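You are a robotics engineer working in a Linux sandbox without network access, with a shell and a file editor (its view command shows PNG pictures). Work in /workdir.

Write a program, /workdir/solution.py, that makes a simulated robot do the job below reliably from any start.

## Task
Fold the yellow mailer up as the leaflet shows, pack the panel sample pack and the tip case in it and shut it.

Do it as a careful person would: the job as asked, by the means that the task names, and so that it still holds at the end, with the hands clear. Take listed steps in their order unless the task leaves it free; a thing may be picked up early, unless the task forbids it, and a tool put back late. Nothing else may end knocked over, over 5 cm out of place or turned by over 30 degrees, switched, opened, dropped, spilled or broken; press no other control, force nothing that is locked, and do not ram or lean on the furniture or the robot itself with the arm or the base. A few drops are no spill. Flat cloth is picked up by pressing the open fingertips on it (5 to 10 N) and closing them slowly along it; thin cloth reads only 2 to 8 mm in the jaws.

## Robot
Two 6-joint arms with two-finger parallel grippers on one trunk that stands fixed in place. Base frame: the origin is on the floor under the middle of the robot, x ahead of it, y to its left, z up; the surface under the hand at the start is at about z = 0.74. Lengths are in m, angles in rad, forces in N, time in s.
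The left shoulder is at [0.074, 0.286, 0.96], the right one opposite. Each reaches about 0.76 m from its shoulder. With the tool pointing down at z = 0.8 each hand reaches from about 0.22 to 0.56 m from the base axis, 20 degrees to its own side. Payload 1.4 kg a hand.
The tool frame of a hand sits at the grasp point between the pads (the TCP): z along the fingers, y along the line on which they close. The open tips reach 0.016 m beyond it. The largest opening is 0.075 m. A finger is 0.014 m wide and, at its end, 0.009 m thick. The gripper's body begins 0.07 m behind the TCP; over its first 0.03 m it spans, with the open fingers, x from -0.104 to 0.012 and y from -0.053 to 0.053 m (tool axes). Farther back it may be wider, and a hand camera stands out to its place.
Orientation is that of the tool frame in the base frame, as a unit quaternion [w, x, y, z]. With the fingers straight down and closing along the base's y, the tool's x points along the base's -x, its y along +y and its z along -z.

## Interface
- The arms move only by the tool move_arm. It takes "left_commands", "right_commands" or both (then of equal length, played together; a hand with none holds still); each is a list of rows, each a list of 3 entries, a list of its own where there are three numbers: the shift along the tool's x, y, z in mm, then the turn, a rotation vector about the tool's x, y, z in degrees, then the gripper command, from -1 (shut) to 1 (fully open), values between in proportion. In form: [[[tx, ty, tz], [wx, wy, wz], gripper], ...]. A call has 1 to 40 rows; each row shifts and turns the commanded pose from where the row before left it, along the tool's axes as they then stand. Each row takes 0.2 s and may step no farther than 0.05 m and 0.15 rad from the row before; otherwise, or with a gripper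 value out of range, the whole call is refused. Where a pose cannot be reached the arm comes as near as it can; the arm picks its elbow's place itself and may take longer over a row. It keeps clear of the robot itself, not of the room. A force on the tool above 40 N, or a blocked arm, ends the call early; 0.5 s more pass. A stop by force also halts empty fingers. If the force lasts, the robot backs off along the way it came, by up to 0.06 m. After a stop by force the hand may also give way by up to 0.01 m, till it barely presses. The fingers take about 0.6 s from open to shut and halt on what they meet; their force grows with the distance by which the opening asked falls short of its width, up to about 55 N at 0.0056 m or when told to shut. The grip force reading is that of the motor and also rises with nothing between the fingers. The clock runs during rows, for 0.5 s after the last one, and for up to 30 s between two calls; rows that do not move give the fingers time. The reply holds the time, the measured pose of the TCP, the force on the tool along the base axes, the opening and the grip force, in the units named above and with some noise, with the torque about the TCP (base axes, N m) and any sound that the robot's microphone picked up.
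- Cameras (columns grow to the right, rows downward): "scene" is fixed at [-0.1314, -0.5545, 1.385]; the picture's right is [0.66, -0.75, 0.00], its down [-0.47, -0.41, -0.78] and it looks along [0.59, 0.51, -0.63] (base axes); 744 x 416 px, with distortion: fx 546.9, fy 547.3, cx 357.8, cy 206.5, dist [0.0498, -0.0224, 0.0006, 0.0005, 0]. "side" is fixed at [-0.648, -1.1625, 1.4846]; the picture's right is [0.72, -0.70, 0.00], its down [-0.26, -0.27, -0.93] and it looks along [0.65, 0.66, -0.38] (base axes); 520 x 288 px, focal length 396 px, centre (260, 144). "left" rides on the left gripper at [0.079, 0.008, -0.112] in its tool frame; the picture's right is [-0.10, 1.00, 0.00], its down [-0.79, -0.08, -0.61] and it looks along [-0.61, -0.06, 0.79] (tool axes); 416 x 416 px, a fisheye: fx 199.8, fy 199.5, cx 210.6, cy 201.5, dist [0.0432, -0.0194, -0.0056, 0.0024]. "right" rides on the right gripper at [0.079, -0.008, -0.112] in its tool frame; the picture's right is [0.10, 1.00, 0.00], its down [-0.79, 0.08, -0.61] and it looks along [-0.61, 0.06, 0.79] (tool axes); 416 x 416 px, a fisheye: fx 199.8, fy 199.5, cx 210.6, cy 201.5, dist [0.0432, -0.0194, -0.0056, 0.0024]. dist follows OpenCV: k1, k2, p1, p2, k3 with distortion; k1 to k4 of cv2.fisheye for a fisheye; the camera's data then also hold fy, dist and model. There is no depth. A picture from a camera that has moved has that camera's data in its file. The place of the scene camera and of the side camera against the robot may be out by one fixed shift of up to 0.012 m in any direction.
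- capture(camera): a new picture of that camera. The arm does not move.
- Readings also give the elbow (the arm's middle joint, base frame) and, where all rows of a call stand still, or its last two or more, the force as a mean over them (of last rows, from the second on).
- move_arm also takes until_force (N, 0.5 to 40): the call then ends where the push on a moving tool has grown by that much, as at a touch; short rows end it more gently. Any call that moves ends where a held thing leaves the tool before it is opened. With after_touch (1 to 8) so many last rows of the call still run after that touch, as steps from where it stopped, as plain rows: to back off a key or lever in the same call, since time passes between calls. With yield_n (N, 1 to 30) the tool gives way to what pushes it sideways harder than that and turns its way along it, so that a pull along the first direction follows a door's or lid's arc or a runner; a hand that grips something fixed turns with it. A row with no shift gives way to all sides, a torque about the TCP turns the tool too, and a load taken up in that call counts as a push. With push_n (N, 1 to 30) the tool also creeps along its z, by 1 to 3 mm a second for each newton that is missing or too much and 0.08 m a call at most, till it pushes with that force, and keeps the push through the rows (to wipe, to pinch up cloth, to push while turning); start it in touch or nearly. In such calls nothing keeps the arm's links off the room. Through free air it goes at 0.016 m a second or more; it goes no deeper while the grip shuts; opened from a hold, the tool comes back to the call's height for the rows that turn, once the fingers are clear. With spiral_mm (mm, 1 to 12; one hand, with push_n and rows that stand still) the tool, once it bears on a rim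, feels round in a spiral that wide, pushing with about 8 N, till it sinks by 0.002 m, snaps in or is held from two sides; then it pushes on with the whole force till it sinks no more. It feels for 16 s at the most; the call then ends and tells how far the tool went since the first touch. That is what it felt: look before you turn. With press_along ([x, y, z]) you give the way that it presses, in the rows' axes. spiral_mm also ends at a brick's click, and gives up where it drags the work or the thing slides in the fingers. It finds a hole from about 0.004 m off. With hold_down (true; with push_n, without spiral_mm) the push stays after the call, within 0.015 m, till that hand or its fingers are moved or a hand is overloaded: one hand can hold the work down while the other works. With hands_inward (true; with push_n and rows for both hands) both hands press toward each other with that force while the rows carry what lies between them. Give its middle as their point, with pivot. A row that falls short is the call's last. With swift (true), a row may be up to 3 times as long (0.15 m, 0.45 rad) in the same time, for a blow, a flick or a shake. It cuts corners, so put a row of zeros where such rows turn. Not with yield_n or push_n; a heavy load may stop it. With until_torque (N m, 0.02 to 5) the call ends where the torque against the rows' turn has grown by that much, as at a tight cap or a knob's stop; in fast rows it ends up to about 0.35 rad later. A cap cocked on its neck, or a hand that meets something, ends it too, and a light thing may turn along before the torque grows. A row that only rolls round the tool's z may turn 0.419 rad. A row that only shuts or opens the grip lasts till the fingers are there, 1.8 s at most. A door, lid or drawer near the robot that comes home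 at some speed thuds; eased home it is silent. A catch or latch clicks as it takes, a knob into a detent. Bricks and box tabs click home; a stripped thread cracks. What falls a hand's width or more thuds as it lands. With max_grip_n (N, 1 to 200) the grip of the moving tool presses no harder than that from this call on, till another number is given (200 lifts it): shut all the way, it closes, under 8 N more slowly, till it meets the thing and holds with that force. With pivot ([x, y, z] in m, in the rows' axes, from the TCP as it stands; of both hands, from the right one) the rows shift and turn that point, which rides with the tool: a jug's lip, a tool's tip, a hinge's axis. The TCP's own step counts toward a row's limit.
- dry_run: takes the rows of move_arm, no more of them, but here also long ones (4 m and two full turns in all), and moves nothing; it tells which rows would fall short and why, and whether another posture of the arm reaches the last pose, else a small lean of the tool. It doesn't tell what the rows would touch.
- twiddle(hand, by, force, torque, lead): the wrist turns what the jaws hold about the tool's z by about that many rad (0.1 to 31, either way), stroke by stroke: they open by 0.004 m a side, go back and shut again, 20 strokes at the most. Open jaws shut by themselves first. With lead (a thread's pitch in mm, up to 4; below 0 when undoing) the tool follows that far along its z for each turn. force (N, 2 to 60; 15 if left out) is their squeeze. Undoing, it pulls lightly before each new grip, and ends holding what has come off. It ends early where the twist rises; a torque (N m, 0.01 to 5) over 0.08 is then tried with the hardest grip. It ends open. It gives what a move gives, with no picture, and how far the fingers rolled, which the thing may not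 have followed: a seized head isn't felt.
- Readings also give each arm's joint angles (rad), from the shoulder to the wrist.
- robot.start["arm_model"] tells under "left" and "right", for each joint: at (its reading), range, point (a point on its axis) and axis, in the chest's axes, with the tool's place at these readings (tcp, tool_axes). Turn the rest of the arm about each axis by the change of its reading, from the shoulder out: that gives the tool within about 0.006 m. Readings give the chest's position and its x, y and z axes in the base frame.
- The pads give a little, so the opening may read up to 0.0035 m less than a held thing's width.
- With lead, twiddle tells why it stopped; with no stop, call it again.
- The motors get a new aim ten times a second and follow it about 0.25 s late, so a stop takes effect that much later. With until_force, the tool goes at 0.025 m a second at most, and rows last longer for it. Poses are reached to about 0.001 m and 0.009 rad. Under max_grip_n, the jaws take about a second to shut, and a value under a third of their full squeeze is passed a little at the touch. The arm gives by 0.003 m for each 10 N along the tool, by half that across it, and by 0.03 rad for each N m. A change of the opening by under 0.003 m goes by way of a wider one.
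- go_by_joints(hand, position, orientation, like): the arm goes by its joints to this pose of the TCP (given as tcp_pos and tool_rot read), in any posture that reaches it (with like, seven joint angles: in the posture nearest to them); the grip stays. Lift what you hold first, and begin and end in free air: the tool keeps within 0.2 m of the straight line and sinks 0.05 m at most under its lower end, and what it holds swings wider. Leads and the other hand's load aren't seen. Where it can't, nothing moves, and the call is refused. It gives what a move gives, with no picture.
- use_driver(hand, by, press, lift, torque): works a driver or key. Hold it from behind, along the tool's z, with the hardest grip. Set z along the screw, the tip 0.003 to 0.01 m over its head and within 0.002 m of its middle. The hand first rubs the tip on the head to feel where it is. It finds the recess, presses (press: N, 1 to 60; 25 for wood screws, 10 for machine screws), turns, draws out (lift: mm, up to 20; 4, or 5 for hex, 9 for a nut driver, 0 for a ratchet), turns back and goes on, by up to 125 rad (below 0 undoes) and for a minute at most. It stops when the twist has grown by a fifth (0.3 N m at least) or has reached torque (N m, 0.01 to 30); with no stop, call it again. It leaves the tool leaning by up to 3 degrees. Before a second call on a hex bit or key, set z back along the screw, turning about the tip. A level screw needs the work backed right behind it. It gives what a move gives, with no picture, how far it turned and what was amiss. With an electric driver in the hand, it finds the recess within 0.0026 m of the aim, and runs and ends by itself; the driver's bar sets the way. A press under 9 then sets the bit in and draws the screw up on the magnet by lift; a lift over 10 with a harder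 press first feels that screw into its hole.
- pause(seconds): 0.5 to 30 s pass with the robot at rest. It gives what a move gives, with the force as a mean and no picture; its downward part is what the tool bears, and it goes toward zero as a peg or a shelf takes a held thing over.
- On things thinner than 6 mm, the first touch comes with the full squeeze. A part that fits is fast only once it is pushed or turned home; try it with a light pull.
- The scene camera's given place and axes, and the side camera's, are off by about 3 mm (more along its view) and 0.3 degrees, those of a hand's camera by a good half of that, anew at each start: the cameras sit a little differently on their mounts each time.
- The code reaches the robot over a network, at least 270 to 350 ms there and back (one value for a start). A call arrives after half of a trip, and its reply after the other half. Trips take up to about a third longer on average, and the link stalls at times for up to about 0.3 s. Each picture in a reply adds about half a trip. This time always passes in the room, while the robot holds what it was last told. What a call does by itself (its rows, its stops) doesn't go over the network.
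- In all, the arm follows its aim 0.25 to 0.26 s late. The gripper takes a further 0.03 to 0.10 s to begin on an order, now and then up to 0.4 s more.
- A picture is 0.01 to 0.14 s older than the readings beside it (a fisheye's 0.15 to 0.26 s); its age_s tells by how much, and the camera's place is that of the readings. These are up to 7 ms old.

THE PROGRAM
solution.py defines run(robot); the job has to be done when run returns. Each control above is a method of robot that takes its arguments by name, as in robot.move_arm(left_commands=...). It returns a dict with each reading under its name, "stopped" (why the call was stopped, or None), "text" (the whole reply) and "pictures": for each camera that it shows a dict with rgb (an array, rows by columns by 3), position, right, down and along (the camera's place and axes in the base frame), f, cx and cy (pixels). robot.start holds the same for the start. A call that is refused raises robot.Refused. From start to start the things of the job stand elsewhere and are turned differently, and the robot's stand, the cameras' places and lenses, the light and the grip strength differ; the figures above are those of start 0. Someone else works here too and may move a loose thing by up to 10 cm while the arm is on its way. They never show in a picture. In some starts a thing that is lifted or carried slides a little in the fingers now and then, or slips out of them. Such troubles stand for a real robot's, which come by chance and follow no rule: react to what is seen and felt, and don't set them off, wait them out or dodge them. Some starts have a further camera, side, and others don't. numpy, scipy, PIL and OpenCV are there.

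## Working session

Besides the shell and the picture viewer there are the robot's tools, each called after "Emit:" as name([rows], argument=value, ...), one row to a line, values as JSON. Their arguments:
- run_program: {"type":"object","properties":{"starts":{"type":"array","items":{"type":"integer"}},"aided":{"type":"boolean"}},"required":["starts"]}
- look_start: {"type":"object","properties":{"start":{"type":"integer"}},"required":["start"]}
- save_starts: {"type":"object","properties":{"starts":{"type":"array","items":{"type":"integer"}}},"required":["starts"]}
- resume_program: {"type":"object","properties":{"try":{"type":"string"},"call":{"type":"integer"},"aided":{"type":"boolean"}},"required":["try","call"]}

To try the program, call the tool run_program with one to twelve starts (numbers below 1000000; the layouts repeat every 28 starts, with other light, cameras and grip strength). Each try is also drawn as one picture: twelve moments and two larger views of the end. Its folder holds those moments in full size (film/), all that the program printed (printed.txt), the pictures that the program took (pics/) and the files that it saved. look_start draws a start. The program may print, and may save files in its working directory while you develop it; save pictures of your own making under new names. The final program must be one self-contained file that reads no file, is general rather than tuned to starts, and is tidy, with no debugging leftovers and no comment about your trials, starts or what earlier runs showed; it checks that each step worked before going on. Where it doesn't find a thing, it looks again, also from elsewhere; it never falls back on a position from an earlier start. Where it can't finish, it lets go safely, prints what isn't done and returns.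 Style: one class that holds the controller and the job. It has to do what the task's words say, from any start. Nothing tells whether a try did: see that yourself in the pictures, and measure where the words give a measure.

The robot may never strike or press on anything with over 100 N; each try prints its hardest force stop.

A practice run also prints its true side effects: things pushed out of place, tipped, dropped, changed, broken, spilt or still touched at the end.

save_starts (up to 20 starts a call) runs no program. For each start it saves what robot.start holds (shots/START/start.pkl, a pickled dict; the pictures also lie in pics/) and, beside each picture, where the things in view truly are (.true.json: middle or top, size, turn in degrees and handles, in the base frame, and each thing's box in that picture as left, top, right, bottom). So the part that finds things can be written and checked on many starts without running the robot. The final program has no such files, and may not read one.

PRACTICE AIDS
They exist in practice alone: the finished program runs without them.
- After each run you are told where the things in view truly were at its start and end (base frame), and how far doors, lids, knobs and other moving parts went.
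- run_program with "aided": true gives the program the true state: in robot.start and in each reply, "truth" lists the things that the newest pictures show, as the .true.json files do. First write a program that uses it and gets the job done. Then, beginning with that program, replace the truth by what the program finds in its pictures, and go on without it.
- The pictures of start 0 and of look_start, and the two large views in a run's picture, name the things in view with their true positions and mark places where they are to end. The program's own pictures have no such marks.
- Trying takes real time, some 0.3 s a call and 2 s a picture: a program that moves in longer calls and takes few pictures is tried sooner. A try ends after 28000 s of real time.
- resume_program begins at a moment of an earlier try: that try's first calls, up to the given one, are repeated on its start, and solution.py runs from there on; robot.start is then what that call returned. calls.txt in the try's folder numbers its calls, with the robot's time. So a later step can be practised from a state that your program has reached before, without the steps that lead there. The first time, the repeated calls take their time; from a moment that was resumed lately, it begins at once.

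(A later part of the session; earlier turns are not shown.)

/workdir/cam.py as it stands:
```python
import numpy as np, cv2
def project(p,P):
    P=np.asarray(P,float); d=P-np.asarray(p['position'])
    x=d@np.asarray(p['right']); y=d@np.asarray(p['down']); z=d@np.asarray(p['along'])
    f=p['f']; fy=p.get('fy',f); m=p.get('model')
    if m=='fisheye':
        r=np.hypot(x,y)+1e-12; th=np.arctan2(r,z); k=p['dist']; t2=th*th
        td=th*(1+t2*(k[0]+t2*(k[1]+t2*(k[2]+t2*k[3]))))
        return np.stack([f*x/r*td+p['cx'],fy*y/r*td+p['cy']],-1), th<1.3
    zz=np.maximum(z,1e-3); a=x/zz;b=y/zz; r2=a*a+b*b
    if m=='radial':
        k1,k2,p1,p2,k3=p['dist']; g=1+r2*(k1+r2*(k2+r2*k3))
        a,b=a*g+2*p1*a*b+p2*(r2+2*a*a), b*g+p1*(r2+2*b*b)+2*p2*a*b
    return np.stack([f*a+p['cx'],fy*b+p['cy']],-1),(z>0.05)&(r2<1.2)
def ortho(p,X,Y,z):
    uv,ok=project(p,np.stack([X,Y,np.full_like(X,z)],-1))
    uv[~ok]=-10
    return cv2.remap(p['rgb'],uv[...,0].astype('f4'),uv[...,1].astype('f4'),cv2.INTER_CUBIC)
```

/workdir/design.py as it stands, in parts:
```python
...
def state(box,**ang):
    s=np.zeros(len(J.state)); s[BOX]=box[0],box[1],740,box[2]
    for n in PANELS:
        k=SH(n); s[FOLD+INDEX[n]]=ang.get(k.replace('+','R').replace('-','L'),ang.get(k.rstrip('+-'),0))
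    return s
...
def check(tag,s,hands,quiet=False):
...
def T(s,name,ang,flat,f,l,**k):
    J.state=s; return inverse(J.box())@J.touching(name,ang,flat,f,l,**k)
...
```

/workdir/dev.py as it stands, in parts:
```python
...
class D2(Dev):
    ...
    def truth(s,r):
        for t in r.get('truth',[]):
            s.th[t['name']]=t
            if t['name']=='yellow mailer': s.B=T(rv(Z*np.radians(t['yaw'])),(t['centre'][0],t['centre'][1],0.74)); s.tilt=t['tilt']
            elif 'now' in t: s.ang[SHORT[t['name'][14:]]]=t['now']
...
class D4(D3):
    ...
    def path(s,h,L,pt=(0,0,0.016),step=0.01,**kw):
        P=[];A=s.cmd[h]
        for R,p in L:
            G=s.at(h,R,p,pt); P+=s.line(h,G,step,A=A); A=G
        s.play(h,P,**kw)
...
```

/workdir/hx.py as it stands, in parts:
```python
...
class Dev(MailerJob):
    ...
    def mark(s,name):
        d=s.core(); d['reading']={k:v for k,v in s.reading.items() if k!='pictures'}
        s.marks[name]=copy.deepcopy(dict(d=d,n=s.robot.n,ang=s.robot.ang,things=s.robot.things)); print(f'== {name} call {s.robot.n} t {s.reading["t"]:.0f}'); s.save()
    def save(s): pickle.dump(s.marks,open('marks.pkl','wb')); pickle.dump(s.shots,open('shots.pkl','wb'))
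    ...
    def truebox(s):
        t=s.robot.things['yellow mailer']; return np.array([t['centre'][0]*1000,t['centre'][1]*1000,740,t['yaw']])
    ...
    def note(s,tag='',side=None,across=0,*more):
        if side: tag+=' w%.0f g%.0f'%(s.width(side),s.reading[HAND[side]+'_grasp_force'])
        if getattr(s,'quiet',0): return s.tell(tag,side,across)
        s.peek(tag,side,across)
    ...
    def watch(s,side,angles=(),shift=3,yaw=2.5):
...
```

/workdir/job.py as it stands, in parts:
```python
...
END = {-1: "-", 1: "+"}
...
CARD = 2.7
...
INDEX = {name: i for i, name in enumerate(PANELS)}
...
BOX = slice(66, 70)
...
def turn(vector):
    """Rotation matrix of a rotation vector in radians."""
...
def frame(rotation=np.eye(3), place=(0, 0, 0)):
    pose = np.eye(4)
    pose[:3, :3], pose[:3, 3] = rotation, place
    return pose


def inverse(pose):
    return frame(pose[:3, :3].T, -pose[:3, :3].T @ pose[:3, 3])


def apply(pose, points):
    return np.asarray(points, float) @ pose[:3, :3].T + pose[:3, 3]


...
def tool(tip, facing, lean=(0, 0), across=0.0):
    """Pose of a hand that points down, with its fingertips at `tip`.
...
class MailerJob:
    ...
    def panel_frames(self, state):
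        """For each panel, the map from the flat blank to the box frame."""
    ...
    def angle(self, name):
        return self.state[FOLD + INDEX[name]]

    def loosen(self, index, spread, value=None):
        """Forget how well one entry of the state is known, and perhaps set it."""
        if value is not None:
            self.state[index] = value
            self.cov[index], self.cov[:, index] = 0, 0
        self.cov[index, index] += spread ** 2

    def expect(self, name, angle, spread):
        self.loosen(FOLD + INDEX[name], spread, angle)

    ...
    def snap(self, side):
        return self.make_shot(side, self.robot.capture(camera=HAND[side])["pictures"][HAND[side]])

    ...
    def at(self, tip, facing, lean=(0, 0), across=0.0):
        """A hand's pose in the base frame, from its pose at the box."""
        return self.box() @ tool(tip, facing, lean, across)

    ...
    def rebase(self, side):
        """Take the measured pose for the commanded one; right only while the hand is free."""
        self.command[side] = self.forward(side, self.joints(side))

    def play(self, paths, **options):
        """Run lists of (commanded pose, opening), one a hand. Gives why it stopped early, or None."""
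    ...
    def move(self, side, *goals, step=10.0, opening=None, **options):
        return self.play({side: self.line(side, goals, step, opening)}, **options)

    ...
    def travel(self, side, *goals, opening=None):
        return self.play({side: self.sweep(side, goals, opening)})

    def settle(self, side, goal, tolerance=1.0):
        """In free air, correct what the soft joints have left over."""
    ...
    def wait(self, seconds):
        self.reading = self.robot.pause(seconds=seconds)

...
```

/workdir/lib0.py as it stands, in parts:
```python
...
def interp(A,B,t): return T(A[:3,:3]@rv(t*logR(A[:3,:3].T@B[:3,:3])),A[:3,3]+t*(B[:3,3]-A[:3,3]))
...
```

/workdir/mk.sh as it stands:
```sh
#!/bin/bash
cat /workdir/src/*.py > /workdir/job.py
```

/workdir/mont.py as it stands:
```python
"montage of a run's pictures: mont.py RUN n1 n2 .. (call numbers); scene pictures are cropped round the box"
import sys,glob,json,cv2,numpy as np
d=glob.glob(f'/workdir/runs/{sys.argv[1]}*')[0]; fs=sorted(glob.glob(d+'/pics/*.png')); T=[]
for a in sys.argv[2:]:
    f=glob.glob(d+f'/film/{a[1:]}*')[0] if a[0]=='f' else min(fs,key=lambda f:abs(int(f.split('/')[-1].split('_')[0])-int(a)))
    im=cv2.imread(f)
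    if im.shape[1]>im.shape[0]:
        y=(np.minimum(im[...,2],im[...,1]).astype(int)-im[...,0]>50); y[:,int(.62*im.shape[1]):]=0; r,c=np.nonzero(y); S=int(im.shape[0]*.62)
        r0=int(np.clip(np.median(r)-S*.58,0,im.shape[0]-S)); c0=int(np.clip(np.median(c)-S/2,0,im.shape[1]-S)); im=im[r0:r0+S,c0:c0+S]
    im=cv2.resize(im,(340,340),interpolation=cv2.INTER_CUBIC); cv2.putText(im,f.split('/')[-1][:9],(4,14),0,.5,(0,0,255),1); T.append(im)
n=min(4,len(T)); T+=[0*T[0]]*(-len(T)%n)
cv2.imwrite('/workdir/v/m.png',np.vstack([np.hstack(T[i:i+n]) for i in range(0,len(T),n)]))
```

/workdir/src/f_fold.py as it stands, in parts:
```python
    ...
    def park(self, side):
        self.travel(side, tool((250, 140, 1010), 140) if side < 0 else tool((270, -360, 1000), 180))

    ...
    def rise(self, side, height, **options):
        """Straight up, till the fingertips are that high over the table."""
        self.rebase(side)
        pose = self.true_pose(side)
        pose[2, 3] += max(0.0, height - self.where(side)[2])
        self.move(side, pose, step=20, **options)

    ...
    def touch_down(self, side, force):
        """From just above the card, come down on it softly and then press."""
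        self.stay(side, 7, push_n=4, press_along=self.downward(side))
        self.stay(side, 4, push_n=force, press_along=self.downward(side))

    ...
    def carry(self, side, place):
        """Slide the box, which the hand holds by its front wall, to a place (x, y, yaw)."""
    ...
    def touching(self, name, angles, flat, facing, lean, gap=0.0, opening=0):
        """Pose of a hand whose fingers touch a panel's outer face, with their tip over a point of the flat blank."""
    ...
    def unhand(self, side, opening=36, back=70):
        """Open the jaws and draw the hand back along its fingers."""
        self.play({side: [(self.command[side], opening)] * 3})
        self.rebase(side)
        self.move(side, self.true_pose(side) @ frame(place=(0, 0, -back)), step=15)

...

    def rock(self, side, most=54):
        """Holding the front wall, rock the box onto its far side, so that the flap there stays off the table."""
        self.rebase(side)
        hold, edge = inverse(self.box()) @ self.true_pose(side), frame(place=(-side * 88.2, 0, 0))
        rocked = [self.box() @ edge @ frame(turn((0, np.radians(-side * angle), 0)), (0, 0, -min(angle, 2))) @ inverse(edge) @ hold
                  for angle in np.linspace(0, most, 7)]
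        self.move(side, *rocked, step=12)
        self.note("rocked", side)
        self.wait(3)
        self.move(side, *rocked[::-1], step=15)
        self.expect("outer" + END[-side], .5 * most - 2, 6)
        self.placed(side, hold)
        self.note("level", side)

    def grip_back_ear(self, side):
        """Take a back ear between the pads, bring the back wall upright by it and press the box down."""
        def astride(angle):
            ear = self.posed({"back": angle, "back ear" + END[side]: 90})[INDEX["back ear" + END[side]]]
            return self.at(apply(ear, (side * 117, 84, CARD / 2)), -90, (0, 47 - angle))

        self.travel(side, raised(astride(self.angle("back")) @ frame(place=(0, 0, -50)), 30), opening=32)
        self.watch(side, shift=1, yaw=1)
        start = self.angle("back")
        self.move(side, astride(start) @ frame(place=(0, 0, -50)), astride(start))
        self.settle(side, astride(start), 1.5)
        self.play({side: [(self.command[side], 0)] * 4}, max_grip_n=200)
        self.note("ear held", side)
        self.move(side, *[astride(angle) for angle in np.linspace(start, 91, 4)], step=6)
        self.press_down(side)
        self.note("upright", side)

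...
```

Emit:
resume_program(try="057_start24", call=341, aided=true)

```text
start 24: the program ran to its end; ended at 763 s after 52 calls; force stops 1, the hardest at 42 N; side effects: sb box front is still touched; sb box right side is still touched; sb box right inner is still touched; sb box left side is still touched; picture: runs/058_start24/film.png
truly, at the start (base frame, m): yellow mailer middle [0.398, -0.156, 0.741], turned -148.0 degrees; panel sample pack middle [0.55, 0.115, 0.749], turned 170.0 degrees; yellow mailer inside top [0.4, -0.159, 0.743], turned -148.0 degrees; tip case middle [0.737, -0.101, 0.748], turned 7.0 degrees; yellow mailer right back ear middle [0.35, -0.283, 0.741], turned to 0.0 degrees (shut 90.0, open 0.0); yellow mailer right outer wall middle [0.299, -0.219, 0.741], turned to -0.0 degrees (shut 90.0, open 0.0); yellow mailer right wall top middle [0.271, -0.236, 0.741], turned to 0.0 degrees (shut 90.0, open 0.0); yellow mailer right inner wall middle [0.243, -0.253, 0.741], turned to 0.0 degrees (shut 90.0, open 0.0); yellow mailer right lid wing middle [0.404, -0.349, 0.741], turned to 0.0 degrees (shut 90.0, open 0.0); yellow mailer back wall middle [0.443, -0.226, 0.741], turned to -0.0 degrees (shut 90.0, open 0.0); yellow mailer left front ear middle [0.446, -0.028, 0.741], turned to -0.0 degrees (shut 90.0, open 0.0); yellow mailer lid middle [0.487, -0.295, 0.741], turned to -0.0 degrees (shut 90.0, open 0.0); yellow mailer right front ear middle [0.263, -0.144, 0.741], turned to -0.0 degrees (shut 90.0, open 0.0); yellow mailer front wall middle [0.354, -0.085, 0.741], turned to 0.0 degrees (shut 90.0, open 0.0); brake nut middle [0.223, -0.407, 0.747], turned -135.0 degrees; driver card middle [0.297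, -0.46, 0.76], turned -130.0 degrees
truly, at the end (base frame, m): yellow mailer middle [0.393, -0.159, 0.741], turned -90.0 degrees; panel sample pack middle [0.55, 0.115, 0.749], turned 170.0 degrees; yellow mailer inside top [0.397, -0.159, 0.743], turned -90.0 degrees; tip case middle [0.737, -0.101, 0.748], turned 7.0 degrees; yellow mailer left front ear middle [0.359, -0.074, 0.772], turned to 89.7 degrees (shut 90.0, open 0.0); yellow mailer right front ear middle [0.36, -0.244, 0.772], turned to 90.0 degrees (shut 90.0, open 0.0); yellow mailer right inner wall middle [0.393, -0.24, 0.771], turned to 88.8 degrees (shut 90.0, open 0.0); yellow mailer right outer wall middle [0.393, -0.247, 0.771], turned to 90.4 degrees (shut 90.0, open 0.0); yellow mailer right wall top middle [0.393, -0.243, 0.8], turned to 91.7 degrees (shut 90.0, open 0.0); yellow mailer left inner wall middle [0.392, -0.078, 0.773], turned to 103.5 degrees (shut 90.0, open 0.0); yellow mailer left outer wall middle [0.392, -0.07, 0.771], turned to 89.7 degrees (shut 90.0, open 0.0); yellow mailer left wall top middle [0.392, -0.074, 0.801], turned to 75.6 degrees (shut 90.0, open 0.0); yellow mailer right back ear middle [0.424, -0.244, 0.77], turned to 90.0 degrees (shut 90.0, open 0.0); yellow mailer left back ear middle [0.423, -0.074, 0.77], turned to 89.5 degrees (shut 90.0, open 0.0); yellow mailer front wall middle [0.336, -0.159, 0.771], turned to 84.4 degrees (shut 90.0, open 0.0); yellow mailer right lid wing middle [0.448, -0.257, 0.853], turned to 0.5 degrees (shut 90.0, open 0.0)
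truly, parts that move: yellow mailer right back ear turns from 90 (shut) to 0 (open) degrees: 0 at the start, 0 to 0 on the way, 0 at the end; yellow mailer right outer wall turns from 90 (shut) to 0 (open) degrees: -0 at the start, -0 to -0 on the way, -0 at the end; yellow mailer right wall top turns from 90 (shut) to 0 (open) degrees: 0 at the start, 0 to 0 on the way, 0 at the end; yellow mailer right inner wall turns from 90 (shut) to 0 (open) degrees: 0 at the start, 0 to 0 on the way, 0 at the end; yellow mailer right lid wing turns from 90 (shut) to 0 (open) degrees: 0 at the start, 0 to 0 on the way, 0 at the end; yellow mailer back wall turns from 90 (shut) to 0 (open) degrees: -0 at the start, -0 to -0 on the way, -0 at the end; yellow mailer left front ear turns from 90 (shut) to 0 (open) degrees: -0 at the start, -0 to -0 on the way, -0 at the end; yellow mailer lid turns from 90 (shut) to 0 (open) degrees: -0 at the start, -0 to -0 on the way, -0 at the end
   est-true be+:86/90 t+:80/75 i+:100/104 fe-:91/94 o-:24/20
  #346 heard: click, click
press4 w0 g24 #347 tip[83 -8 65] ln[  0 -33] F[ 1 -4  7] dB[ 5  3 -1] tilt0 t+=81 i+=98
press10 w0 g23 #349 tip[84 -8 63] ln[  0 -33] F[ 2 -9 20] dB[ 5  3 -1] tilt0 t+=90 i+=90
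press20 w0 g23 #351 tip[84 -8 63] ln[  0 -33] F[ 0 -8 15] dB[ 5  4 -1] tilt0 t+=92 i+=88
off w0 g23 #353 tip[84 -8 81] ln[  0 -33] F[ 0 -1 -2] dB[ 5  4 -1] tilt0 t+=91
gripped w9 g50 #359 tip[87 -8 30] ln[ -1 -33] F[-2  4  0] dB[ 5  4 -2] tilt1 i+=90
  RESCUE {'t+': (80, 91), 'i+': (100, 89)}
Lfree w31 g0 #365 tip[-89 -18 130] ln[ -4 -44] F[-3  0 -1] dB[ 4 -1 -2] tilt1 fe-=93 be-=89
   est-true be+:86/90 o-:24/20
== swap call 365 t 701
  STOP#372 stopped in row 4 (right hand): the force on the tool passed its limit at 42 N (the readings are from after the
D w42 g0 #379 tip[-90  -5  49] ln[-23 -36] F[-5 -2  3] dB[ 4  8 -1] tilt0 be-=93 o-=90 t-=86 i-=9
F w33 g1 #382 tip[-90  -6  21] ln[  0 -35] F[-1  1  3] dB[ 4  9 -1] tilt0 fe-=90 be-=90 t-=92 i-=61
== F2 call 382 t 739
  STOP#383 stopped in row 10 (left hand): the held thing left the tool; the commanded pose is now the measured one
10 w13 g0 #384 tip[-85  -6  16] ln[  0 -34] F[1 0 0] dB[ 5  9 -1] tilt0 t-=69 i-=109
shut w9 g20 #386 tip[-85  -6  16] ln[  0 -34] F[-1 -1  3] dB[ 4  9 -1] tilt0 i-=111
down w8 g50 #388 tip[-87  -4  15] ln[  0 -34] F[2 0 5] dB[ 4 10 -1] tilt0 
14 w14 g0 #391 tip[-84  -8  10] ln[  0 -33] F[-1  0  2] dB[ 4 10 -1] tilt0 t-=74 i-=105
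28 w28 g0 #393 tip[-76  -9  14] ln[  0 -33] F[1 1 1] dB[ 4 10 -1] tilt0 t-=76 i-=104
== side2 call 393 t 762
```

```bash
cd /workdir
cat > d7.py <<'E'
from design import *
for box in ((393,-159,-90),(350,-160,-90),(350,-160,-60),(330,-120,-60)):
  for ln in (45,55):
    for u,w,wa in ((115,-20,0),(95,24,60),(48,20,145)):
      s=state(box,F=85,B=90,fe=90,be=90,o=90,t=90,i=90,wL=wa)
      g=tool((-u,54-w+18,59+175-113),180,(-ln,0))
      check(f'{box} {ln} {u}',s,{-1:(g,36),1:(tool((85,-8,30),-90,(0,-33)),9)})
for box in ((393,-159,-90),(350,-160,-90),(350,-160,-120)):
  for ln in (45,55):
    for u,w,wa in ((115,-20,0),(95,24,60),(48,20,145)):
      s=state(box,F=85,B=90,fe=90,be=90,o=90,t=90,i=90,wR=wa,wL=90)
      g=tool((u,54-w+18,59+175-113),0,(ln,0))
      check(f'{box} {ln} {u}',s,{1:(g,36),-1:(tool((-85,-20,30),-90,(0,-40)),9)})
E
python d7.py; python ov.py 24
```

```text
(393, -159, -90) 45 115 | l miss0 j4:50 roll-51 card30(w-) z139 plate267 wall640 | r miss0 j2:30 roll10 card7(i+) z67 plate56 wall234 | hands149
(393, -159, -90) 45 95 | l miss0 j4:53 roll-45 card30(tuck) z139 plate223 wall576 | r miss0 j2:30 roll10 card7(i+) z67 plate56 wall234 | hands124
(393, -159, -90) 45 48 | l miss0 j4:55 roll-41 card10(tuck) z139 plate227 wall533 | r miss0 j2:30 roll10 card7(i+) z67 plate56 wall234 | hands78
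(393, -159, -90) 55 115 | l miss0 j4:41 roll-48 card32(w-) z112 plate267 wall655 | r miss0 j2:30 roll10 card7(i+) z67 plate56 wall234 | hands151
(393, -159, -90) 55 95 | l miss0 j4:44 roll-42 card35(w-) z112 plate223 wall591 | r miss0 j2:30 roll10 card7(i+) z67 plate56 wall234 | hands125
(393, -159, -90) 55 48 | l miss0 j4:47 roll-38 card16(tuck) z112 plate227 wall548 | r miss0 j2:30 roll10 card7(i+) z67 plate56 wall234 | hands80
(350, -160, -90) 45 115 | l miss0 j4:52 roll-48 card30(w-) z139 plate224 wall596 | r miss0 j2:21 roll12 card7(i+) z67 plate13 wall190 | hands149
(350, -160, -90) 45 95 | l miss0 j4:54 roll-42 card30(tuck) z139 plate180 wall532 | r miss0 j2:21 roll12 card7(i+) z67 plate13 wall190 | hands124
(350, -160, -90) 45 48 | l miss0 j4:57 roll-38 card10(tuck) z139 plate184 wall489 | r miss0 j2:21 roll12 card7(i+) z67 plate13 wall190 | hands78
(350, -160, -90) 55 115 | l miss0 j4:43 roll-45 card32(w-) z112 plate224 wall611 | r miss0 j2:21 roll12 card7(i+) z67 plate13 wall190 | hands151
(350, -160, -90) 55 95 | l miss0 j4:46 roll-39 card35(w-) z112 plate180 wall547 | r miss0 j2:21 roll12 card7(i+) z67 plate13 wall190 | hands125
(350, -160, -90) 55 48 | l miss0 j4:49 roll-34 card16(tuck) z112 plate184 wall504 | r miss0 j2:21 roll12 card7(i+) z67 plate13 wall190 | hands80
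(350, -160, -60) 45 115 | l miss0 j2:53 roll-14 card30(w-) z139 plate114 wall463 | r miss0 j2:32 roll-20 card7(i+) z67 plate75 wall223 | hands149
(350, -160, -60) 45 95 | l miss0 j2:54 roll-8 card30(tuck) z139 plate85 wall413 | r miss0 j2:32 roll-20 card7(i+) z67 plate75 wall223 | hands124
(350, -160, -60) 45 48 | l miss0 j2:67 roll-7 card10(tuck) z139 plate112 wall413 | r miss0 j2:32 roll-20 card7(i+) z67 plate75 wall223 | hands78
(350, -160, -60) 55 115 | l miss0 j2:42 roll-12 card32(w-) z112 plate110 wall468 | r miss0 j2:32 roll-20 card7(i+) z67 plate75 wall223 | hands151
(350, -160, -60) 55 95 | l miss0 j2:43 roll-7 card35(w-) z112 plate82 wall413 | r miss0 j2:32 roll-20 card7(i+) z67 plate75 wall223 | hands125
(350, -160, -60) 55 48 | l miss0 j2:55 roll-6 card16(tuck) z112 plate109 wall413 | r miss0 j2:32 roll-20 card7(i+) z67 plate75 wall223 | hands80
(330, -120, -60) 45 115 | l miss0 j2:43 roll-16 card30(w-) z139 plate94 wall483 | r miss0 j2:29 roll-12 card7(i+) z67 plate55 wall243 | hands149
(330, -120, -60) 45 95 | l miss0 j2:44 roll-9 card30(tuck) z139 plate65 wall416 | r miss0 j2:29 roll-12 card7(i+) z67 plate55 wall243 | hands124
(330, -120, -60) 45 48 | l miss0 j2:55 roll-9 card10(tuck) z139 plate92 wall413 | r miss0 j2:29 roll-12 card7(i+) z67 plate55 wall243 | hands78
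(330, -120, -60) 55 115 | l miss0 j2:32 roll-14 card32(w-) z112 plate90 wall488 | r miss0 j2:29 roll-12 card7(i+) z67 plate55 wall243 | hands151
(330, -120, -60) 55 95 | l miss0 j2:33 roll-8 card35(w-) z112 plate63 wall421 | r miss0 j2:29 roll-12 card7(i+) z67 plate55 wall243 | hands125
(330, -120, -60) 55 48 | l miss0 j2:44 roll-8 card16(tuck) z112 plate89 wall414 | r miss0 j2:29 roll-12 card7(i+) z67 plate55 wall243 | hands80
(393, -159, -90) 45 115 | r miss0 j5:15 roll-103 card30(w+) z139 plate267 wall277 | l miss0 j4:55 roll51 card4(F) z61 plate35 wall408 | hands158
(393, -159, -90) 45 95 | r miss0 j5:17 roll-101 card30(tuck) z139 plate223 wall253 | l miss0 j4:55 roll51 card4(F) z61 plate35 wall408 | hands123
(393, -159, -90) 45 48 | r miss0 j5:27 roll-91 card10(tuck) z139 plate227 wall304 | l miss0 j4:55 roll51 card4(F) z61 plate35 wall408 | hands82
(393, -159, -90) 55 115 | r miss0 j5:6 roll-112 card32(w+) z112 plate267 wall253 | l miss0 j4:55 roll51 card4(F) z61 plate35 wall408 | hands161
(393, -159, -90) 55 95 | r miss0 j5:8 roll-110 card35(w+) z112 plate223 wall229 | l miss0 j4:55 roll51 card4(F) z61 plate35 wall408 | hands130
(393, -159, -90) 55 48 | r miss0 j5:20 roll-98 card16(tuck) z112 plate227 wall280 | l miss0 j4:55 roll51 card4(F) z61 plate35 wall408 | hands86
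(350, -160, -90) 45 115 | r miss0 j5:13 roll-105 card30(w+) z139 plate224 wall233 | l miss0 j4:53 roll57 card4(F) z61 plate-8 wall406 | hands158
(350, -160, -90) 45 95 | r miss0 j5:16 roll-102 card30(tuck) z139 plate180 wall209 | l miss0 j4:53 roll57 card4(F) z61 plate-8 wall406 | hands123
(350, -160, -90) 45 48 | r miss0 j5:27 roll-91 card10(tuck) z139 plate184 wall260 | l miss0 j4:53 roll57 card4(F) z61 plate-8 wall406 | hands82
(350, -160, -90) 55 115 | r miss0 j5:4 roll-114 card32(w+) z112 plate224 wall209 | l miss0 j4:53 roll57 card4(F) z61 plate-8 wall406 | hands161
(350, -160, -90) 55 95 | r miss0 j5:6 roll-112 card35(w+) z112 plate180 wall185 | l miss0 j4:53 roll57 card4(F) z61 plate-8 wall406 | hands130
(350, -160, -90) 55 48 | r miss0 j5:19 roll-99 card16(tuck) z112 plate184 wall236 | l miss0 j4:53 roll57 card4(F) z61 plate-8 wall406 | hands86
(350, -160, -120) 45 115 | r miss0 j5:44 roll-74 card30(w+) z139 plate114 wall103 | l miss0 j2:67 roll19 card4(F) z61 plate58 wall410 | hands158
(350, -160, -120) 45 95 | r miss0 j2:36 roll-66 card30(tuck) z139 plate85 wall115 | l miss0 j2:67 roll19 card4(F) z61 plate58 wall410 | hands127
(350, -160, -120) 45 48 | r miss0 j2:38 roll-54 card10(tuck) z139 plate112 wall180 | l miss0 j2:67 roll19 card4(F) z61 plate58 wall410 | hands82
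(350, -160, -120) 55 115 | r miss0 j4:33 roll-80 card32(w+) z112 plate110 wall80 | l miss0 j2:67 roll19 card4(F) z61 plate58 wall410 | hands161
(350, -160, -120) 55 95 | r miss0 j2:33 roll-70 card35(w+) z112 plate82 wall92 | l miss0 j2:67 roll19 card4(F) z61 plate58 wall410 | hands130
(350, -160, -120) 55 48 | r miss0 j2:32 roll-55 card16(tuck) z112 plate109 wall157 | l miss0 j2:67 roll19 card4(F) z61 plate58 wall410 | hands86
```

```bash
cd /workdir
python - <<'E'
s=open('/workdir/src/f_fold.py').read()
i=s.index('    def rock(self'); j=s.index('    def grip_back_ear')
s=s[:i]+s[j:]
s+='''
    def seat_side(self, side):
        """Press a rolled side wall down till its tabs click into the slots."""
        over = lambda z: self.at((side * 83.5, -8, z), -90, (0, -33))
        self.rise(side, 80)
        self.move(side, (over(80), 0), over(70))
        self.settle(side, over(70))
        self.touch_down(side, 10)
        self.rise(side, 80)
        self.expect("top" + END[side], 90, 1)
        self.expect("inner" + END[side], 90, 1)

    def grip_wall(self, side, y=-8, lean=33):
        astride = lambda z: self.at((side * 85, y, z), -90, (0, -lean))
        self.travel(side, astride(85), opening=36)
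        self.watch(side, shift=1, yaw=1)
        self.move(side, astride(85), astride(35))
        self.settle(side, astride(35))
        self.play({side: [(self.command[side], 0)] * 4}, max_grip_n=200)

    def at_lid(self, side, out, up, inward, lean):
        """Pose of a hand that comes from the side, with its jaws across the lid's plane."""
        lid = self.panel_frames(self.state)[INDEX["lid"]] @ frame(turn((-np.pi / 2, 0, 0)), (0, 113.1, CARD / 2))
        return self.box() @ lid @ tool((side * out, -inward, up), 90 - 90 * side, (side * lean, 0))

    def fold_wing(self, side, lean=55, dwell=1):
        """Push a wing round with one finger of the open hand, then pinch it against the lid."""
        def front_pad(out, inward, opening=38):
            return self.at_lid(side, out, 58, inward - opening / 2, lean), opening

        self.travel(side, front_pad(150, -25)[0] @ frame(place=(0, 0, -30)), opening=38)
        self.watch(side, shift=1, yaw=1)
        self.move(side, front_pad(150, -25), front_pad(112, -22))
        self.move(side, *[front_pad(*place) for place in ((110, -2), (103, 13), (94, 22), (82, 27))], step=6)
        self.note("wing82", side)
        self.move(side, front_pad(65, 27), front_pad(48, 21), step=6)
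        self.note("wing140", side)
        self.move(side, front_pad(46, 10, 14), front_pad(46, 5, 4), step=3)
        self.wait(dwell)
        self.note("pinched", side)
        self.move(side, front_pad(46, 12, 20), step=3)
        self.rebase(side)
        self.move(side, front_pad(50, 26, 44), front_pad(65, 34, 52), front_pad(85, 38, 56), front_pad(130, 38, 56), step=6)
        self.watch(side, {"wing" + END[side]: (92, 8), "lid": (self.angle("lid"), 4)})
        self.note("wing", side)
'''
open('/workdir/src/f_fold.py','w').write(s)
s=open('/workdir/hx.py').read()
s+='''    def truth(s):
        "set the estimate from the truth"
        s.robot.capture(camera='scene'); b=s.truebox()-getattr(s,'gauge',0)
        for i,sp in ((0,.7),(1,.7),(3,.5)): s.loosen(BOX.start+i,sp,b[i])
        for n,a in s.robot.ang.items(): s.expect(n,a,1)
'''
open('/workdir/hx.py','w').write(s)
E
./mk.sh; cat > d7.py <<'E'
from design import *
for box in ((350,-160,-120),(350,-160,-105)):
  for ln in (65,72):
    for a in (0,45,90,130,170):
      s=state(box,F=85,B=90,fe=90,be=90,o=90,t=90,i=90,wL=92,tuck=a); J.state=s
      g=inverse(J.box())@J.at_lid(1,62,52,0,ln)
      w=T(s,'tuck',{'tuck':a},(-25,258),180,(-30,np.interp(a,(0,90,170),(10,0,-35))))
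      check(f'{box} {ln} {a} {apply(w,(0,0,16)).round()}',s,{1:(g,3),-1:(w,0)})
E
python d7.py
```

```text
(350, -160, -120) 65 0 [-25.  65. 205.] | r miss0 j4:26 roll-60 card2(w+) z77 plate97 wall131 | l miss77 j3:12 roll-72 card31(tuck) z241 plate217 wall480 | hands109
(350, -160, -120) 65 45 [-25.  32. 200.] | r miss0 j4:26 roll-60 card2(w+) z77 plate97 wall131 | l miss44 j3:13 roll-69 card40(tuck) z238 plate197 wall466 | hands108
(350, -160, -120) 65 90 [-25.  14. 170.] | r miss0 j4:26 roll-60 card2(w+) z77 plate97 wall131 | l miss23 j3:10 roll-68 card44(tuck) z209 plate165 wall456 | hands91
(350, -160, -120) 65 130 [-25.  18. 145.] | r miss0 j4:26 roll-60 card2(w+) z77 plate97 wall131 | l miss0 j3:49 roll-63 card39(tuck) z177 plate134 wall445 | hands79
(350, -160, -120) 65 170 [-25.  38. 127.] | r miss0 j4:26 roll-60 card2(w+) z77 plate97 wall131 | l miss0 j5:57 roll-61 card22(w-) z148 plate108 wall436 | hands74
(350, -160, -120) 72 0 [-25.  65. 205.] | r miss0 j4:19 roll-58 card2(w+) z59 plate83 wall130 | l miss77 j3:12 roll-72 card31(tuck) z241 plate217 wall480 | hands116
(350, -160, -120) 72 45 [-25.  32. 200.] | r miss0 j4:19 roll-58 card2(w+) z59 plate83 wall130 | l miss44 j3:13 roll-69 card40(tuck) z238 plate197 wall466 | hands113
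(350, -160, -120) 72 90 [-25.  14. 170.] | r miss0 j4:19 roll-58 card2(w+) z59 plate83 wall130 | l miss23 j3:10 roll-68 card44(tuck) z209 plate165 wall456 | hands100
(350, -160, -120) 72 130 [-25.  18. 145.] | r miss0 j4:19 roll-58 card2(w+) z59 plate83 wall130 | l miss0 j3:49 roll-63 card39(tuck) z177 plate134 wall445 | hands89
(350, -160, -120) 72 170 [-25.  38. 127.] | r miss0 j4:19 roll-58 card2(w+) z59 plate83 wall130 | l miss0 j5:57 roll-61 card22(w-) z148 plate108 wall436 | hands80
(350, -160, -105) 65 0 [-25.  65. 205.] | r miss0 j4:23 roll-89 card2(w+) z77 plate137 wall160 | l miss53 j3:13 roll-56 card31(tuck) z241 plate217 wall491 | hands109
(350, -160, -105) 65 45 [-25.  32. 200.] | r miss0 j4:23 roll-89 card2(w+) z77 plate137 wall160 | l miss23 j3:14 roll-53 card40(tuck) z238 plate187 wall462 | hands108
(350, -160, -105) 65 90 [-25.  14. 170.] | r miss0 j4:23 roll-89 card2(w+) z77 plate137 wall160 | l miss0 j3:20 roll-51 card44(tuck) z209 plate159 wall442 | hands91
(350, -160, -105) 65 130 [-25.  18. 145.] | r miss0 j4:23 roll-89 card2(w+) z77 plate137 wall160 | l miss0 j3:57 roll-48 card39(tuck) z177 plate128 wall419 | hands79
(350, -160, -105) 65 170 [-25.  38. 127.] | r miss0 j4:23 roll-89 card2(w+) z77 plate137 wall160 | l miss0 j5:70 roll-48 card22(w-) z148 plate108 wall409 | hands74
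(350, -160, -105) 72 0 [-25.  65. 205.] | r miss0 j4:16 roll-97 card2(w+) z59 plate134 wall159 | l miss53 j3:13 roll-56 card31(tuck) z241 plate217 wall491 | hands116
(350, -160, -105) 72 45 [-25.  32. 200.] | r miss0 j4:16 roll-97 card2(w+) z59 plate134 wall159 | l miss23 j3:14 roll-53 card40(tuck) z238 plate187 wall462 | hands113
(350, -160, -105) 72 90 [-25.  14. 170.] | r miss0 j4:16 roll-97 card2(w+) z59 plate134 wall159 | l miss0 j3:20 roll-51 card44(tuck) z209 plate159 wall442 | hands100
(350, -160, -105) 72 130 [-25.  18. 145.] | r miss0 j4:16 roll-97 card2(w+) z59 plate134 wall159 | l miss0 j3:57 roll-48 card39(tuck) z177 plate128 wall419 | hands89
(350, -160, -105) 72 170 [-25.  38. 127.] | r miss0 j4:16 roll-97 card2(w+) z59 plate134 wall159 | l miss0 j5:70 roll-48 card22(w-) z148 plate108 wall409 | hands80
```

```bash
cd /workdir && cat > d7.py <<'E'
from design import *
for box in ((350,-160,-75),(330,-140,-75),(350,-160,-60)):
  for lw in (35,48):
    for a in (0,45,90,130,170):
      s=state(box,F=85,B=90,fe=90,be=90,o=90,t=90,i=90,wR=92,tuck=a); J.state=s
      g=inverse(J.box())@J.at_lid(-1,62,52,0,66)
      w=T(s,'tuck',{'tuck':a},(15,258),0,(lw,np.interp(a,(0,90,170),(0,-10,-35))))
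      if a in (0,90,170): check(f'{box} {lw} {a} {apply(w,(0,0,16)).round()}',s,{-1:(g,3),1:(w,0)})
E
python d7.py
```

```text
(350, -160, -75) 35 0 [ 15.  68. 205.] | l miss0 j2:51 roll-16 card2(w-) z74 plate137 wall485 | r miss0 j3:10 roll-94 card26(tuck) z241 plate206 wall353 | hands104
(350, -160, -75) 35 90 [ 15.  14. 172.] | l miss0 j2:51 roll-16 card2(w-) z74 plate137 wall485 | r miss0 j5:26 roll-92 card41(tuck) z204 plate143 wall260 | hands92
(350, -160, -75) 35 170 [ 15.  37. 127.] | l miss0 j2:51 roll-16 card2(w-) z74 plate137 wall485 | r miss0 j2:30 roll-82 card26(w+) z145 plate108 wall232 | hands70
(350, -160, -75) 48 0 [ 15.  69. 205.] | l miss0 j2:51 roll-16 card2(w-) z74 plate137 wall485 | r miss0 j3:6 roll-103 card17(tuck) z215 plate210 wall333 | hands106
(350, -160, -75) 48 90 [ 15.  14. 173.] | l miss0 j2:51 roll-16 card2(w-) z74 plate137 wall485 | r miss0 j5:17 roll-101 card33(tuck) z180 plate148 wall237 | hands94
(350, -160, -75) 48 170 [ 15.  37. 127.] | l miss0 j2:51 roll-16 card2(w-) z74 plate137 wall485 | r miss0 j2:30 roll-84 card13(w+) z119 plate110 wall230 | hands71
(330, -140, -75) 35 0 [ 15.  68. 205.] | l miss0 j2:43 roll-16 card2(w-) z74 plate117 wall485 | r miss0 j3:15 roll-90 card26(tuck) z241 plate190 wall353 | hands104
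(330, -140, -75) 35 90 [ 15.  14. 172.] | l miss0 j2:43 roll-16 card2(w-) z74 plate117 wall485 | r miss0 j5:32 roll-86 card41(tuck) z204 plate132 wall260 | hands92
(330, -140, -75) 35 170 [ 15.  37. 127.] | l miss0 j2:43 roll-16 card2(w-) z74 plate117 wall485 | r miss0 j2:26 roll-76 card26(w+) z145 plate95 wall232 | hands70
(330, -140, -75) 48 0 [ 15.  69. 205.] | l miss0 j2:43 roll-16 card2(w-) z74 plate117 wall485 | r miss0 j3:12 roll-98 card17(tuck) z215 plate193 wall333 | hands106
(330, -140, -75) 48 90 [ 15.  14. 173.] | l miss0 j2:43 roll-16 card2(w-) z74 plate117 wall485 | r miss0 j5:23 roll-95 card33(tuck) z180 plate133 wall237 | hands94
(330, -140, -75) 48 170 [ 15.  37. 127.] | l miss0 j2:43 roll-16 card2(w-) z74 plate117 wall485 | r miss0 j2:25 roll-78 card13(w+) z119 plate98 wall230 | hands71
(350, -160, -60) 35 0 [ 15.  68. 205.] | l miss0 j2:41 roll-5 card2(w-) z74 plate96 wall414 | r miss0 j3:-1 roll-109 card26(tuck) z241 plate208 wall362 | hands104
(350, -160, -60) 35 90 [ 15.  14. 172.] | l miss0 j2:41 roll-5 card2(w-) z74 plate96 wall414 | r miss0 j5:8 roll-110 card41(tuck) z204 plate154 wall260 | hands92
(350, -160, -60) 35 170 [ 15.  37. 127.] | l miss0 j2:41 roll-5 card2(w-) z74 plate96 wall414 | r miss0 j5:17 roll-101 card26(w+) z145 plate107 wall241 | hands70
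(350, -160, -60) 48 0 [ 15.  69. 205.] | l miss0 j2:41 roll-5 card2(w-) z74 plate96 wall414 | r miss69 j5:2 roll-116 card17(tuck) z215 plate216 wall361 | hands106
(350, -160, -60) 48 90 [ 15.  14. 173.] | l miss0 j2:41 roll-5 card2(w-) z74 plate96 wall414 | r miss0 j5:-4 roll-122 card33(tuck) z180 plate159 wall247 | hands94
(350, -160, -60) 48 170 [ 15.  37. 127.] | l miss0 j2:41 roll-5 card2(w-) z74 plate96 wall414 | r miss0 j5:8 roll-110 card13(w+) z119 plate115 wall240 | hands71
```

```bash
cd /workdir && cat >> src/f_fold.py <<'E'

    def grip_lid(self, side, lean=66):
        """Take the upright lid from the side, over its flat wing."""
        self.travel(side, self.at_lid(side, 165, 80, 0, lean), opening=36)
        self.watch(side, shift=1, yaw=1)
        self.move(side, self.at_lid(side, 140, 70, 0, lean), self.at_lid(side, 64, 50, 0, lean))
        self.settle(side, self.at_lid(side, 64, 50, 0, lean), 1.5)
        self.play({side: [(self.command[side], 0)] * 4}, max_grip_n=200)

    def fold_tuck(self, side, most=150, dwell=1):
        def against(angle, gap=0):
            lean = (side * 35, np.interp(angle, (0, 90, 170), (0, -10, -35)))
            return self.touching("tuck", {"tuck": angle}, (side * 15, 256), 90 - 100 * side, lean, gap)

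        self.travel(side, self.at((side * 130, 60, 215), 90 - 100 * side, (side * 35, 0)), opening=0)
        self.watch(side, shift=1, yaw=1)
        self.move(side, frame(place=self.box()[:3, 0] * side * 110) @ against(0, 12), against(0, 12))
        self.move(side, *[against(angle) for angle in np.linspace(10, 90, 6)], step=6)
        self.note("tuck90", side)
        self.move(side, *[against(angle) for angle in np.linspace(105, most, 5)], step=6)
        self.wait(dwell)
        self.note("tuck", side)
        rest = .56 * most - 2
        self.move(side, *[against(angle, 3) for angle in np.arange(most - 20, rest, -20)], against(rest - 10, 10), step=8)
        self.move(side, frame(place=self.box()[:3, 0] * side * 110) @ against(rest - 10, 10))
        self.watch(side, {"tuck": (rest, 8)})
        self.note("tucked", side)
E
./mk.sh; cat > solution.py <<'E'
import sys; sys.path.insert(0,'/workdir')
from hx import *
def run(robot):
  d=Dev(robot,'058','side2'); d.watch=lambda side,*a,**k:(d.snap(side),d.truth()); d.look=lambda side:d.truth()
  try:
    d.truth(); d.seat_side(-1); d.note('seated',-1)
    d.grip_wall(-1); d.unhand(1,36,60); d.rise(1,130); d.park(1); del d.watch,d.look; d.mark('walls'); d.watch=lambda side,*a,**k:(d.snap(side),d.truth()); d.look=lambda side:d.truth()
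    d.carry(-1,(350,-160,-115)); d.fold_wing(1)
    d.travel(1,d.at((130,-30,130),-90,(0,-33))); d.grip_wall(1); d.unhand(-1,36,60); d.rise(-1,130); d.travel(-1,d.at((-150,-20,150),-135,(-30,-20)))
    d.carry(1,(345,-155,-77)); d.grip_lid(-1); d.note('lid',-1); d.unhand(1,36,60); d.rise(1,130); d.move(1,d.at((140,-30,170),-50,(20,-20)))
    del d.watch,d.look; d.mark('lid'); d.watch=lambda side,*a,**k:(d.snap(side),d.truth()); d.look=lambda side:d.truth()
    d.fold_tuck(1)
    d.move(1,d.at((140,-30,170),-50,(20,-20))); d.grip_wall(1,-25,42); d.unhand(-1,36,90); d.fold_wing(-1,66)
    del d.watch,d.look; d.mark('flaps')
  finally: d.save()
E
```

```text
(no output)
```

Emit:
resume_program(try="058_start24", call=393, aided=true)

```text
start 24: the program ran to its end; ended at 933 s after 109 calls; force stops 1, the hardest at 42 N; side effects: none; picture: runs/059_start24/film.png
truly, at the start (base frame, m): yellow mailer middle [0.398, -0.156, 0.741], turned -148.0 degrees; panel sample pack middle [0.55, 0.115, 0.749], turned 170.0 degrees; yellow mailer inside top [0.4, -0.159, 0.743], turned -148.0 degrees; tip case middle [0.737, -0.101, 0.748], turned 7.0 degrees; yellow mailer right back ear middle [0.35, -0.283, 0.741], turned to 0.0 degrees (shut 90.0, open 0.0); yellow mailer right outer wall middle [0.299, -0.219, 0.741], turned to -0.0 degrees (shut 90.0, open 0.0); yellow mailer right wall top middle [0.271, -0.236, 0.741], turned to 0.0 degrees (shut 90.0, open 0.0); yellow mailer right inner wall middle [0.243, -0.253, 0.741], turned to 0.0 degrees (shut 90.0, open 0.0); yellow mailer right lid wing middle [0.404, -0.349, 0.741], turned to 0.0 degrees (shut 90.0, open 0.0); yellow mailer back wall middle [0.443, -0.226, 0.741],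 turned to -0.0 degrees (shut 90.0, open 0.0); yellow mailer left front ear middle [0.446, -0.028, 0.741], turned to -0.0 degrees (shut 90.0, open 0.0); yellow mailer lid middle [0.487, -0.295, 0.741], turned to -0.0 degrees (shut 90.0, open 0.0); yellow mailer right front ear middle [0.263, -0.144, 0.741], turned to -0.0 degrees (shut 90.0, open 0.0); yellow mailer front wall middle [0.354, -0.085, 0.741], turned to 0.0 degrees (shut 90.0, open 0.0); brake nut middle [0.223, -0.407, 0.747], turned -135.0 degrees; driver card middle [0.297, -0.46, 0.76], turned -130.0 degrees
truly, at the end (base frame, m): yellow mailer middle [0.371, -0.198, 0.741], turned -78.0 degrees; panel sample pack middle [0.55, 0.115, 0.749], turned 170.0 degrees; yellow mailer inside top [0.375, -0.197, 0.743], turned -78.0 degrees; tip case middle [0.737, -0.101, 0.748], turned 7.0 degrees; yellow mailer left lid wing middle [0.385, -0.094, 0.851], turned to 1.5 degrees (shut 90.0, open 0.0); yellow mailer front wall middle [0.316, -0.21, 0.771], turned to 84.4 degrees (shut 90.0, open 0.0); yellow mailer right front ear middle [0.357, -0.288, 0.772], turned to 89.4 degrees (shut 90.0, open 0.0); yellow mailer right wall top middle [0.39, -0.281, 0.801], turned to 90.3 degrees (shut 90.0, open 0.0); yellow mailer right inner wall middle [0.389, -0.277, 0.771], turned to 89.0 degrees (shut 90.0, open 0.0); yellow mailer right outer wall middle [0.39, -0.284, 0.771], turned to 89.5 degrees (shut 90.0, open 0.0); yellow mailer tuck flap middle [0.371, -0.198, 0.916], turned to 35.6 degrees (shut 90.0, open 0.0); yellow mailer lid middle [0.407, -0.19, 0.85], turned to 16.7 degrees (shut 90.0, open 0.0); yellow mailer right lid wing middle [0.423, -0.287, 0.849], turned to 15.4 degrees (shut 90.0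, open 0.0); yellow mailer left wall top middle [0.353, -0.115, 0.801], turned to 82.6 degrees (shut 90.0, open 0.0); yellow mailer left outer wall middle [0.352, -0.111, 0.771], turned to 89.6 degrees (shut 90.0, open 0.0); yellow mailer left inner wall middle [0.354, -0.118, 0.772], turned to 96.7 degrees (shut 90.0, open 0.0)
truly, parts that move: yellow mailer right back ear turns from 90 (shut) to 0 (open) degrees: 0 at the start, 0 to 0 on the way, 0 at the end; yellow mailer right outer wall turns from 90 (shut) to 0 (open) degrees: -0 at the start, -0 to -0 on the way, -0 at the end; yellow mailer right wall top turns from 90 (shut) to 0 (open) degrees: 0 at the start, 0 to 0 on the way, 0 at the end; yellow mailer right inner wall turns from 90 (shut) to 0 (open) degrees: 0 at the start, 0 to 0 on the way, 0 at the end; yellow mailer right lid wing turns from 90 (shut) to 0 (open) degrees: 0 at the start, 0 to 0 on the way, 0 at the end; yellow mailer back wall turns from 90 (shut) to 0 (open) degrees: -0 at the start, -0 to -0 on the way, -0 at the end; yellow mailer left front ear turns from 90 (shut) to 0 (open) degrees: -0 at the start, -0 to -0 on the way, -0 at the end; yellow mailer lid turns from 90 (shut) to 0 (open) degrees: -0 at the start, -0 to -0 on the way, -0 at the end
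  #400 heard: click, click
seated w0 g38 #403 tip[-83  -6  71] ln[  0 -33] F[ 1  0 -3] t-=82 i-=97
== walls call 415 t 801
wing82 w37 g0 #423 tip[ 87  60 117] ln[53 -2] F[5 2 0] dB[-3 -1 -1] tilt0 t+=90 w+=16 lid=10
wing140 w37 g0 #425 tip[ 58  70 118] ln[52 -4] F[19  2  7] dB[-14   4   0] tilt0 w+=18 t-=84 i-=97
pinched w3 g0 #428 tip[ 53  62 117] ln[53 -2] F[13  1  2] dB[-16   7   3] tilt0 lid=8
wing w56 g0 #433 tip[105  66 121] ln[58 14] F[-3  0  0] w+=16 lid=7
  SHORT#434 right row 12 (row 12: the arm would meet the robot's body; short by 0.002 m and 0.052 rad)
  SHORT#435 right row 1 (row 1: the arm would meet the robot's body; short by 0.008 m and 0.105 rad)
  SHORT#438 right row 1 (row 1: the arm would meet the robot's body; short by 0.008 m and 0.087 rad)
  SHORT#439 right row 1 (row 1: the arm would meet the robot's body; short by 0.008 m and 0.07 rad)
  SHORT#440 right row 1 (row 1: the arm would meet the robot's body; short by 0.01 m and 0.087 rad)
  SHORT#441 right row 1 (row 1: the arm would meet the robot's body; short by 0.01 m and 0.087 rad)
lid w2 g50 #457 tip[-64  52 111] ln[-66  -1] F[ 0 -4  0] dB[0 4 0] tilt0 w+=22 t-=83
== lid call 461 t 871
tuck90 w0 g39 #467 tip[ 10  38 189] ln[ 38 -19] F[10 -2 24] dB[-1  0 -1] tilt1 lid=2 tuck=21
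tuck w0 g39 #470 tip[  2  53 166] ln[ 44 -42] F[ 5 -2 15] dB[-2 -2  8] tilt35 w+=14 lid=36 tuck=69 w-=-5
tucked w0 g39 #475 tip[124  23 193] ln[ 35 -10] F[-1 -1 -2] dB[0 0 0] tilt9 w+=15 lid=9 tuck=65
  SHORT#480 right row 2 (row 2: the arm would meet the robot's body; short by 0.009 m and 0.0 rad)
  SHORT#481 right row 1 (row 1: the arm would meet the robot's body; short by 0.011 m and 0.0 rad)
  SHORT#482 right row 1 (row 1: the arm would meet the robot's body; short by 0.01 m and 0.0 rad)
  SHORT#483 right row 1 (row 1: the arm would meet the robot's body; short by 0.009 m and 0.0 rad)
wing82 w38 g0 #492 tip[-83  33 118] ln[-67 -14] F[0 4 0] dB[20  1 14] tilt0 lid=19 tuck=37 w-=3
wing140 w38 g0 #494 tip[-48  38 123] ln[-67 -14] F[-2 -4  1] dB[27 -1 17] tilt0 lid=17 w-=2
pinched w3 g0 #497 tip[-46  36 120] ln[-67 -13] F[-1  0  1] dB[27 -1 17] tilt0 
wing w56 g0 #502 tip[-122   92  112] ln[-65  37] F[ 3  4 -2] tuck=36
== flaps call 502 t 932
```

```bash
cd /workdir && ls runs/059_start24/pics | awk -F_ '{printf "%s_%s ", $1, substr($2,1,1)}' | tr ' ' '\n' | uniq | tr '\n' ' '; grep -n "" runs/059_start24/calls.txt | sed -n '415,432p' | cut -c1-100
```

```text
453_s 454_s 463_s 465_l 466_s 477_s 479_r 480_s 483_s 485_s 488_s 491_r 492_s 493_s 496_r 497_s 508_s 510_l 511_s 517_s 523_r 524_s 527_s 530_s 533_r 534_s 535_s 538_r 539_s 548_l 549_s 552_s 554_s 557_s 560_l 561_s 562_s 415:415 800.9 s move_arm
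416:416 803.3 s move_arm
417:417 803.6 s capture
418:418 807.4 s move_arm
419:419 807.7 s capture
420:420 808.2 s capture
421:421 810.8 s move_arm
422:422 814.3 s move_arm
423:423 814.5 s capture
424:424 816.9 s move_arm
425:425 817.2 s capture
426:426 818.5 s move_arm
427:427 820.3 s pause
428:428 820.6 s capture
429:429 821.8 s move_arm
430:430 826.2 s move_arm
431:431 826.5 s capture
432:432 827.0 s capture
```

```bash
cd /workdir && python mont.py 059 479 480 483 485 523 527 530 535
```

```text
(no output)
```

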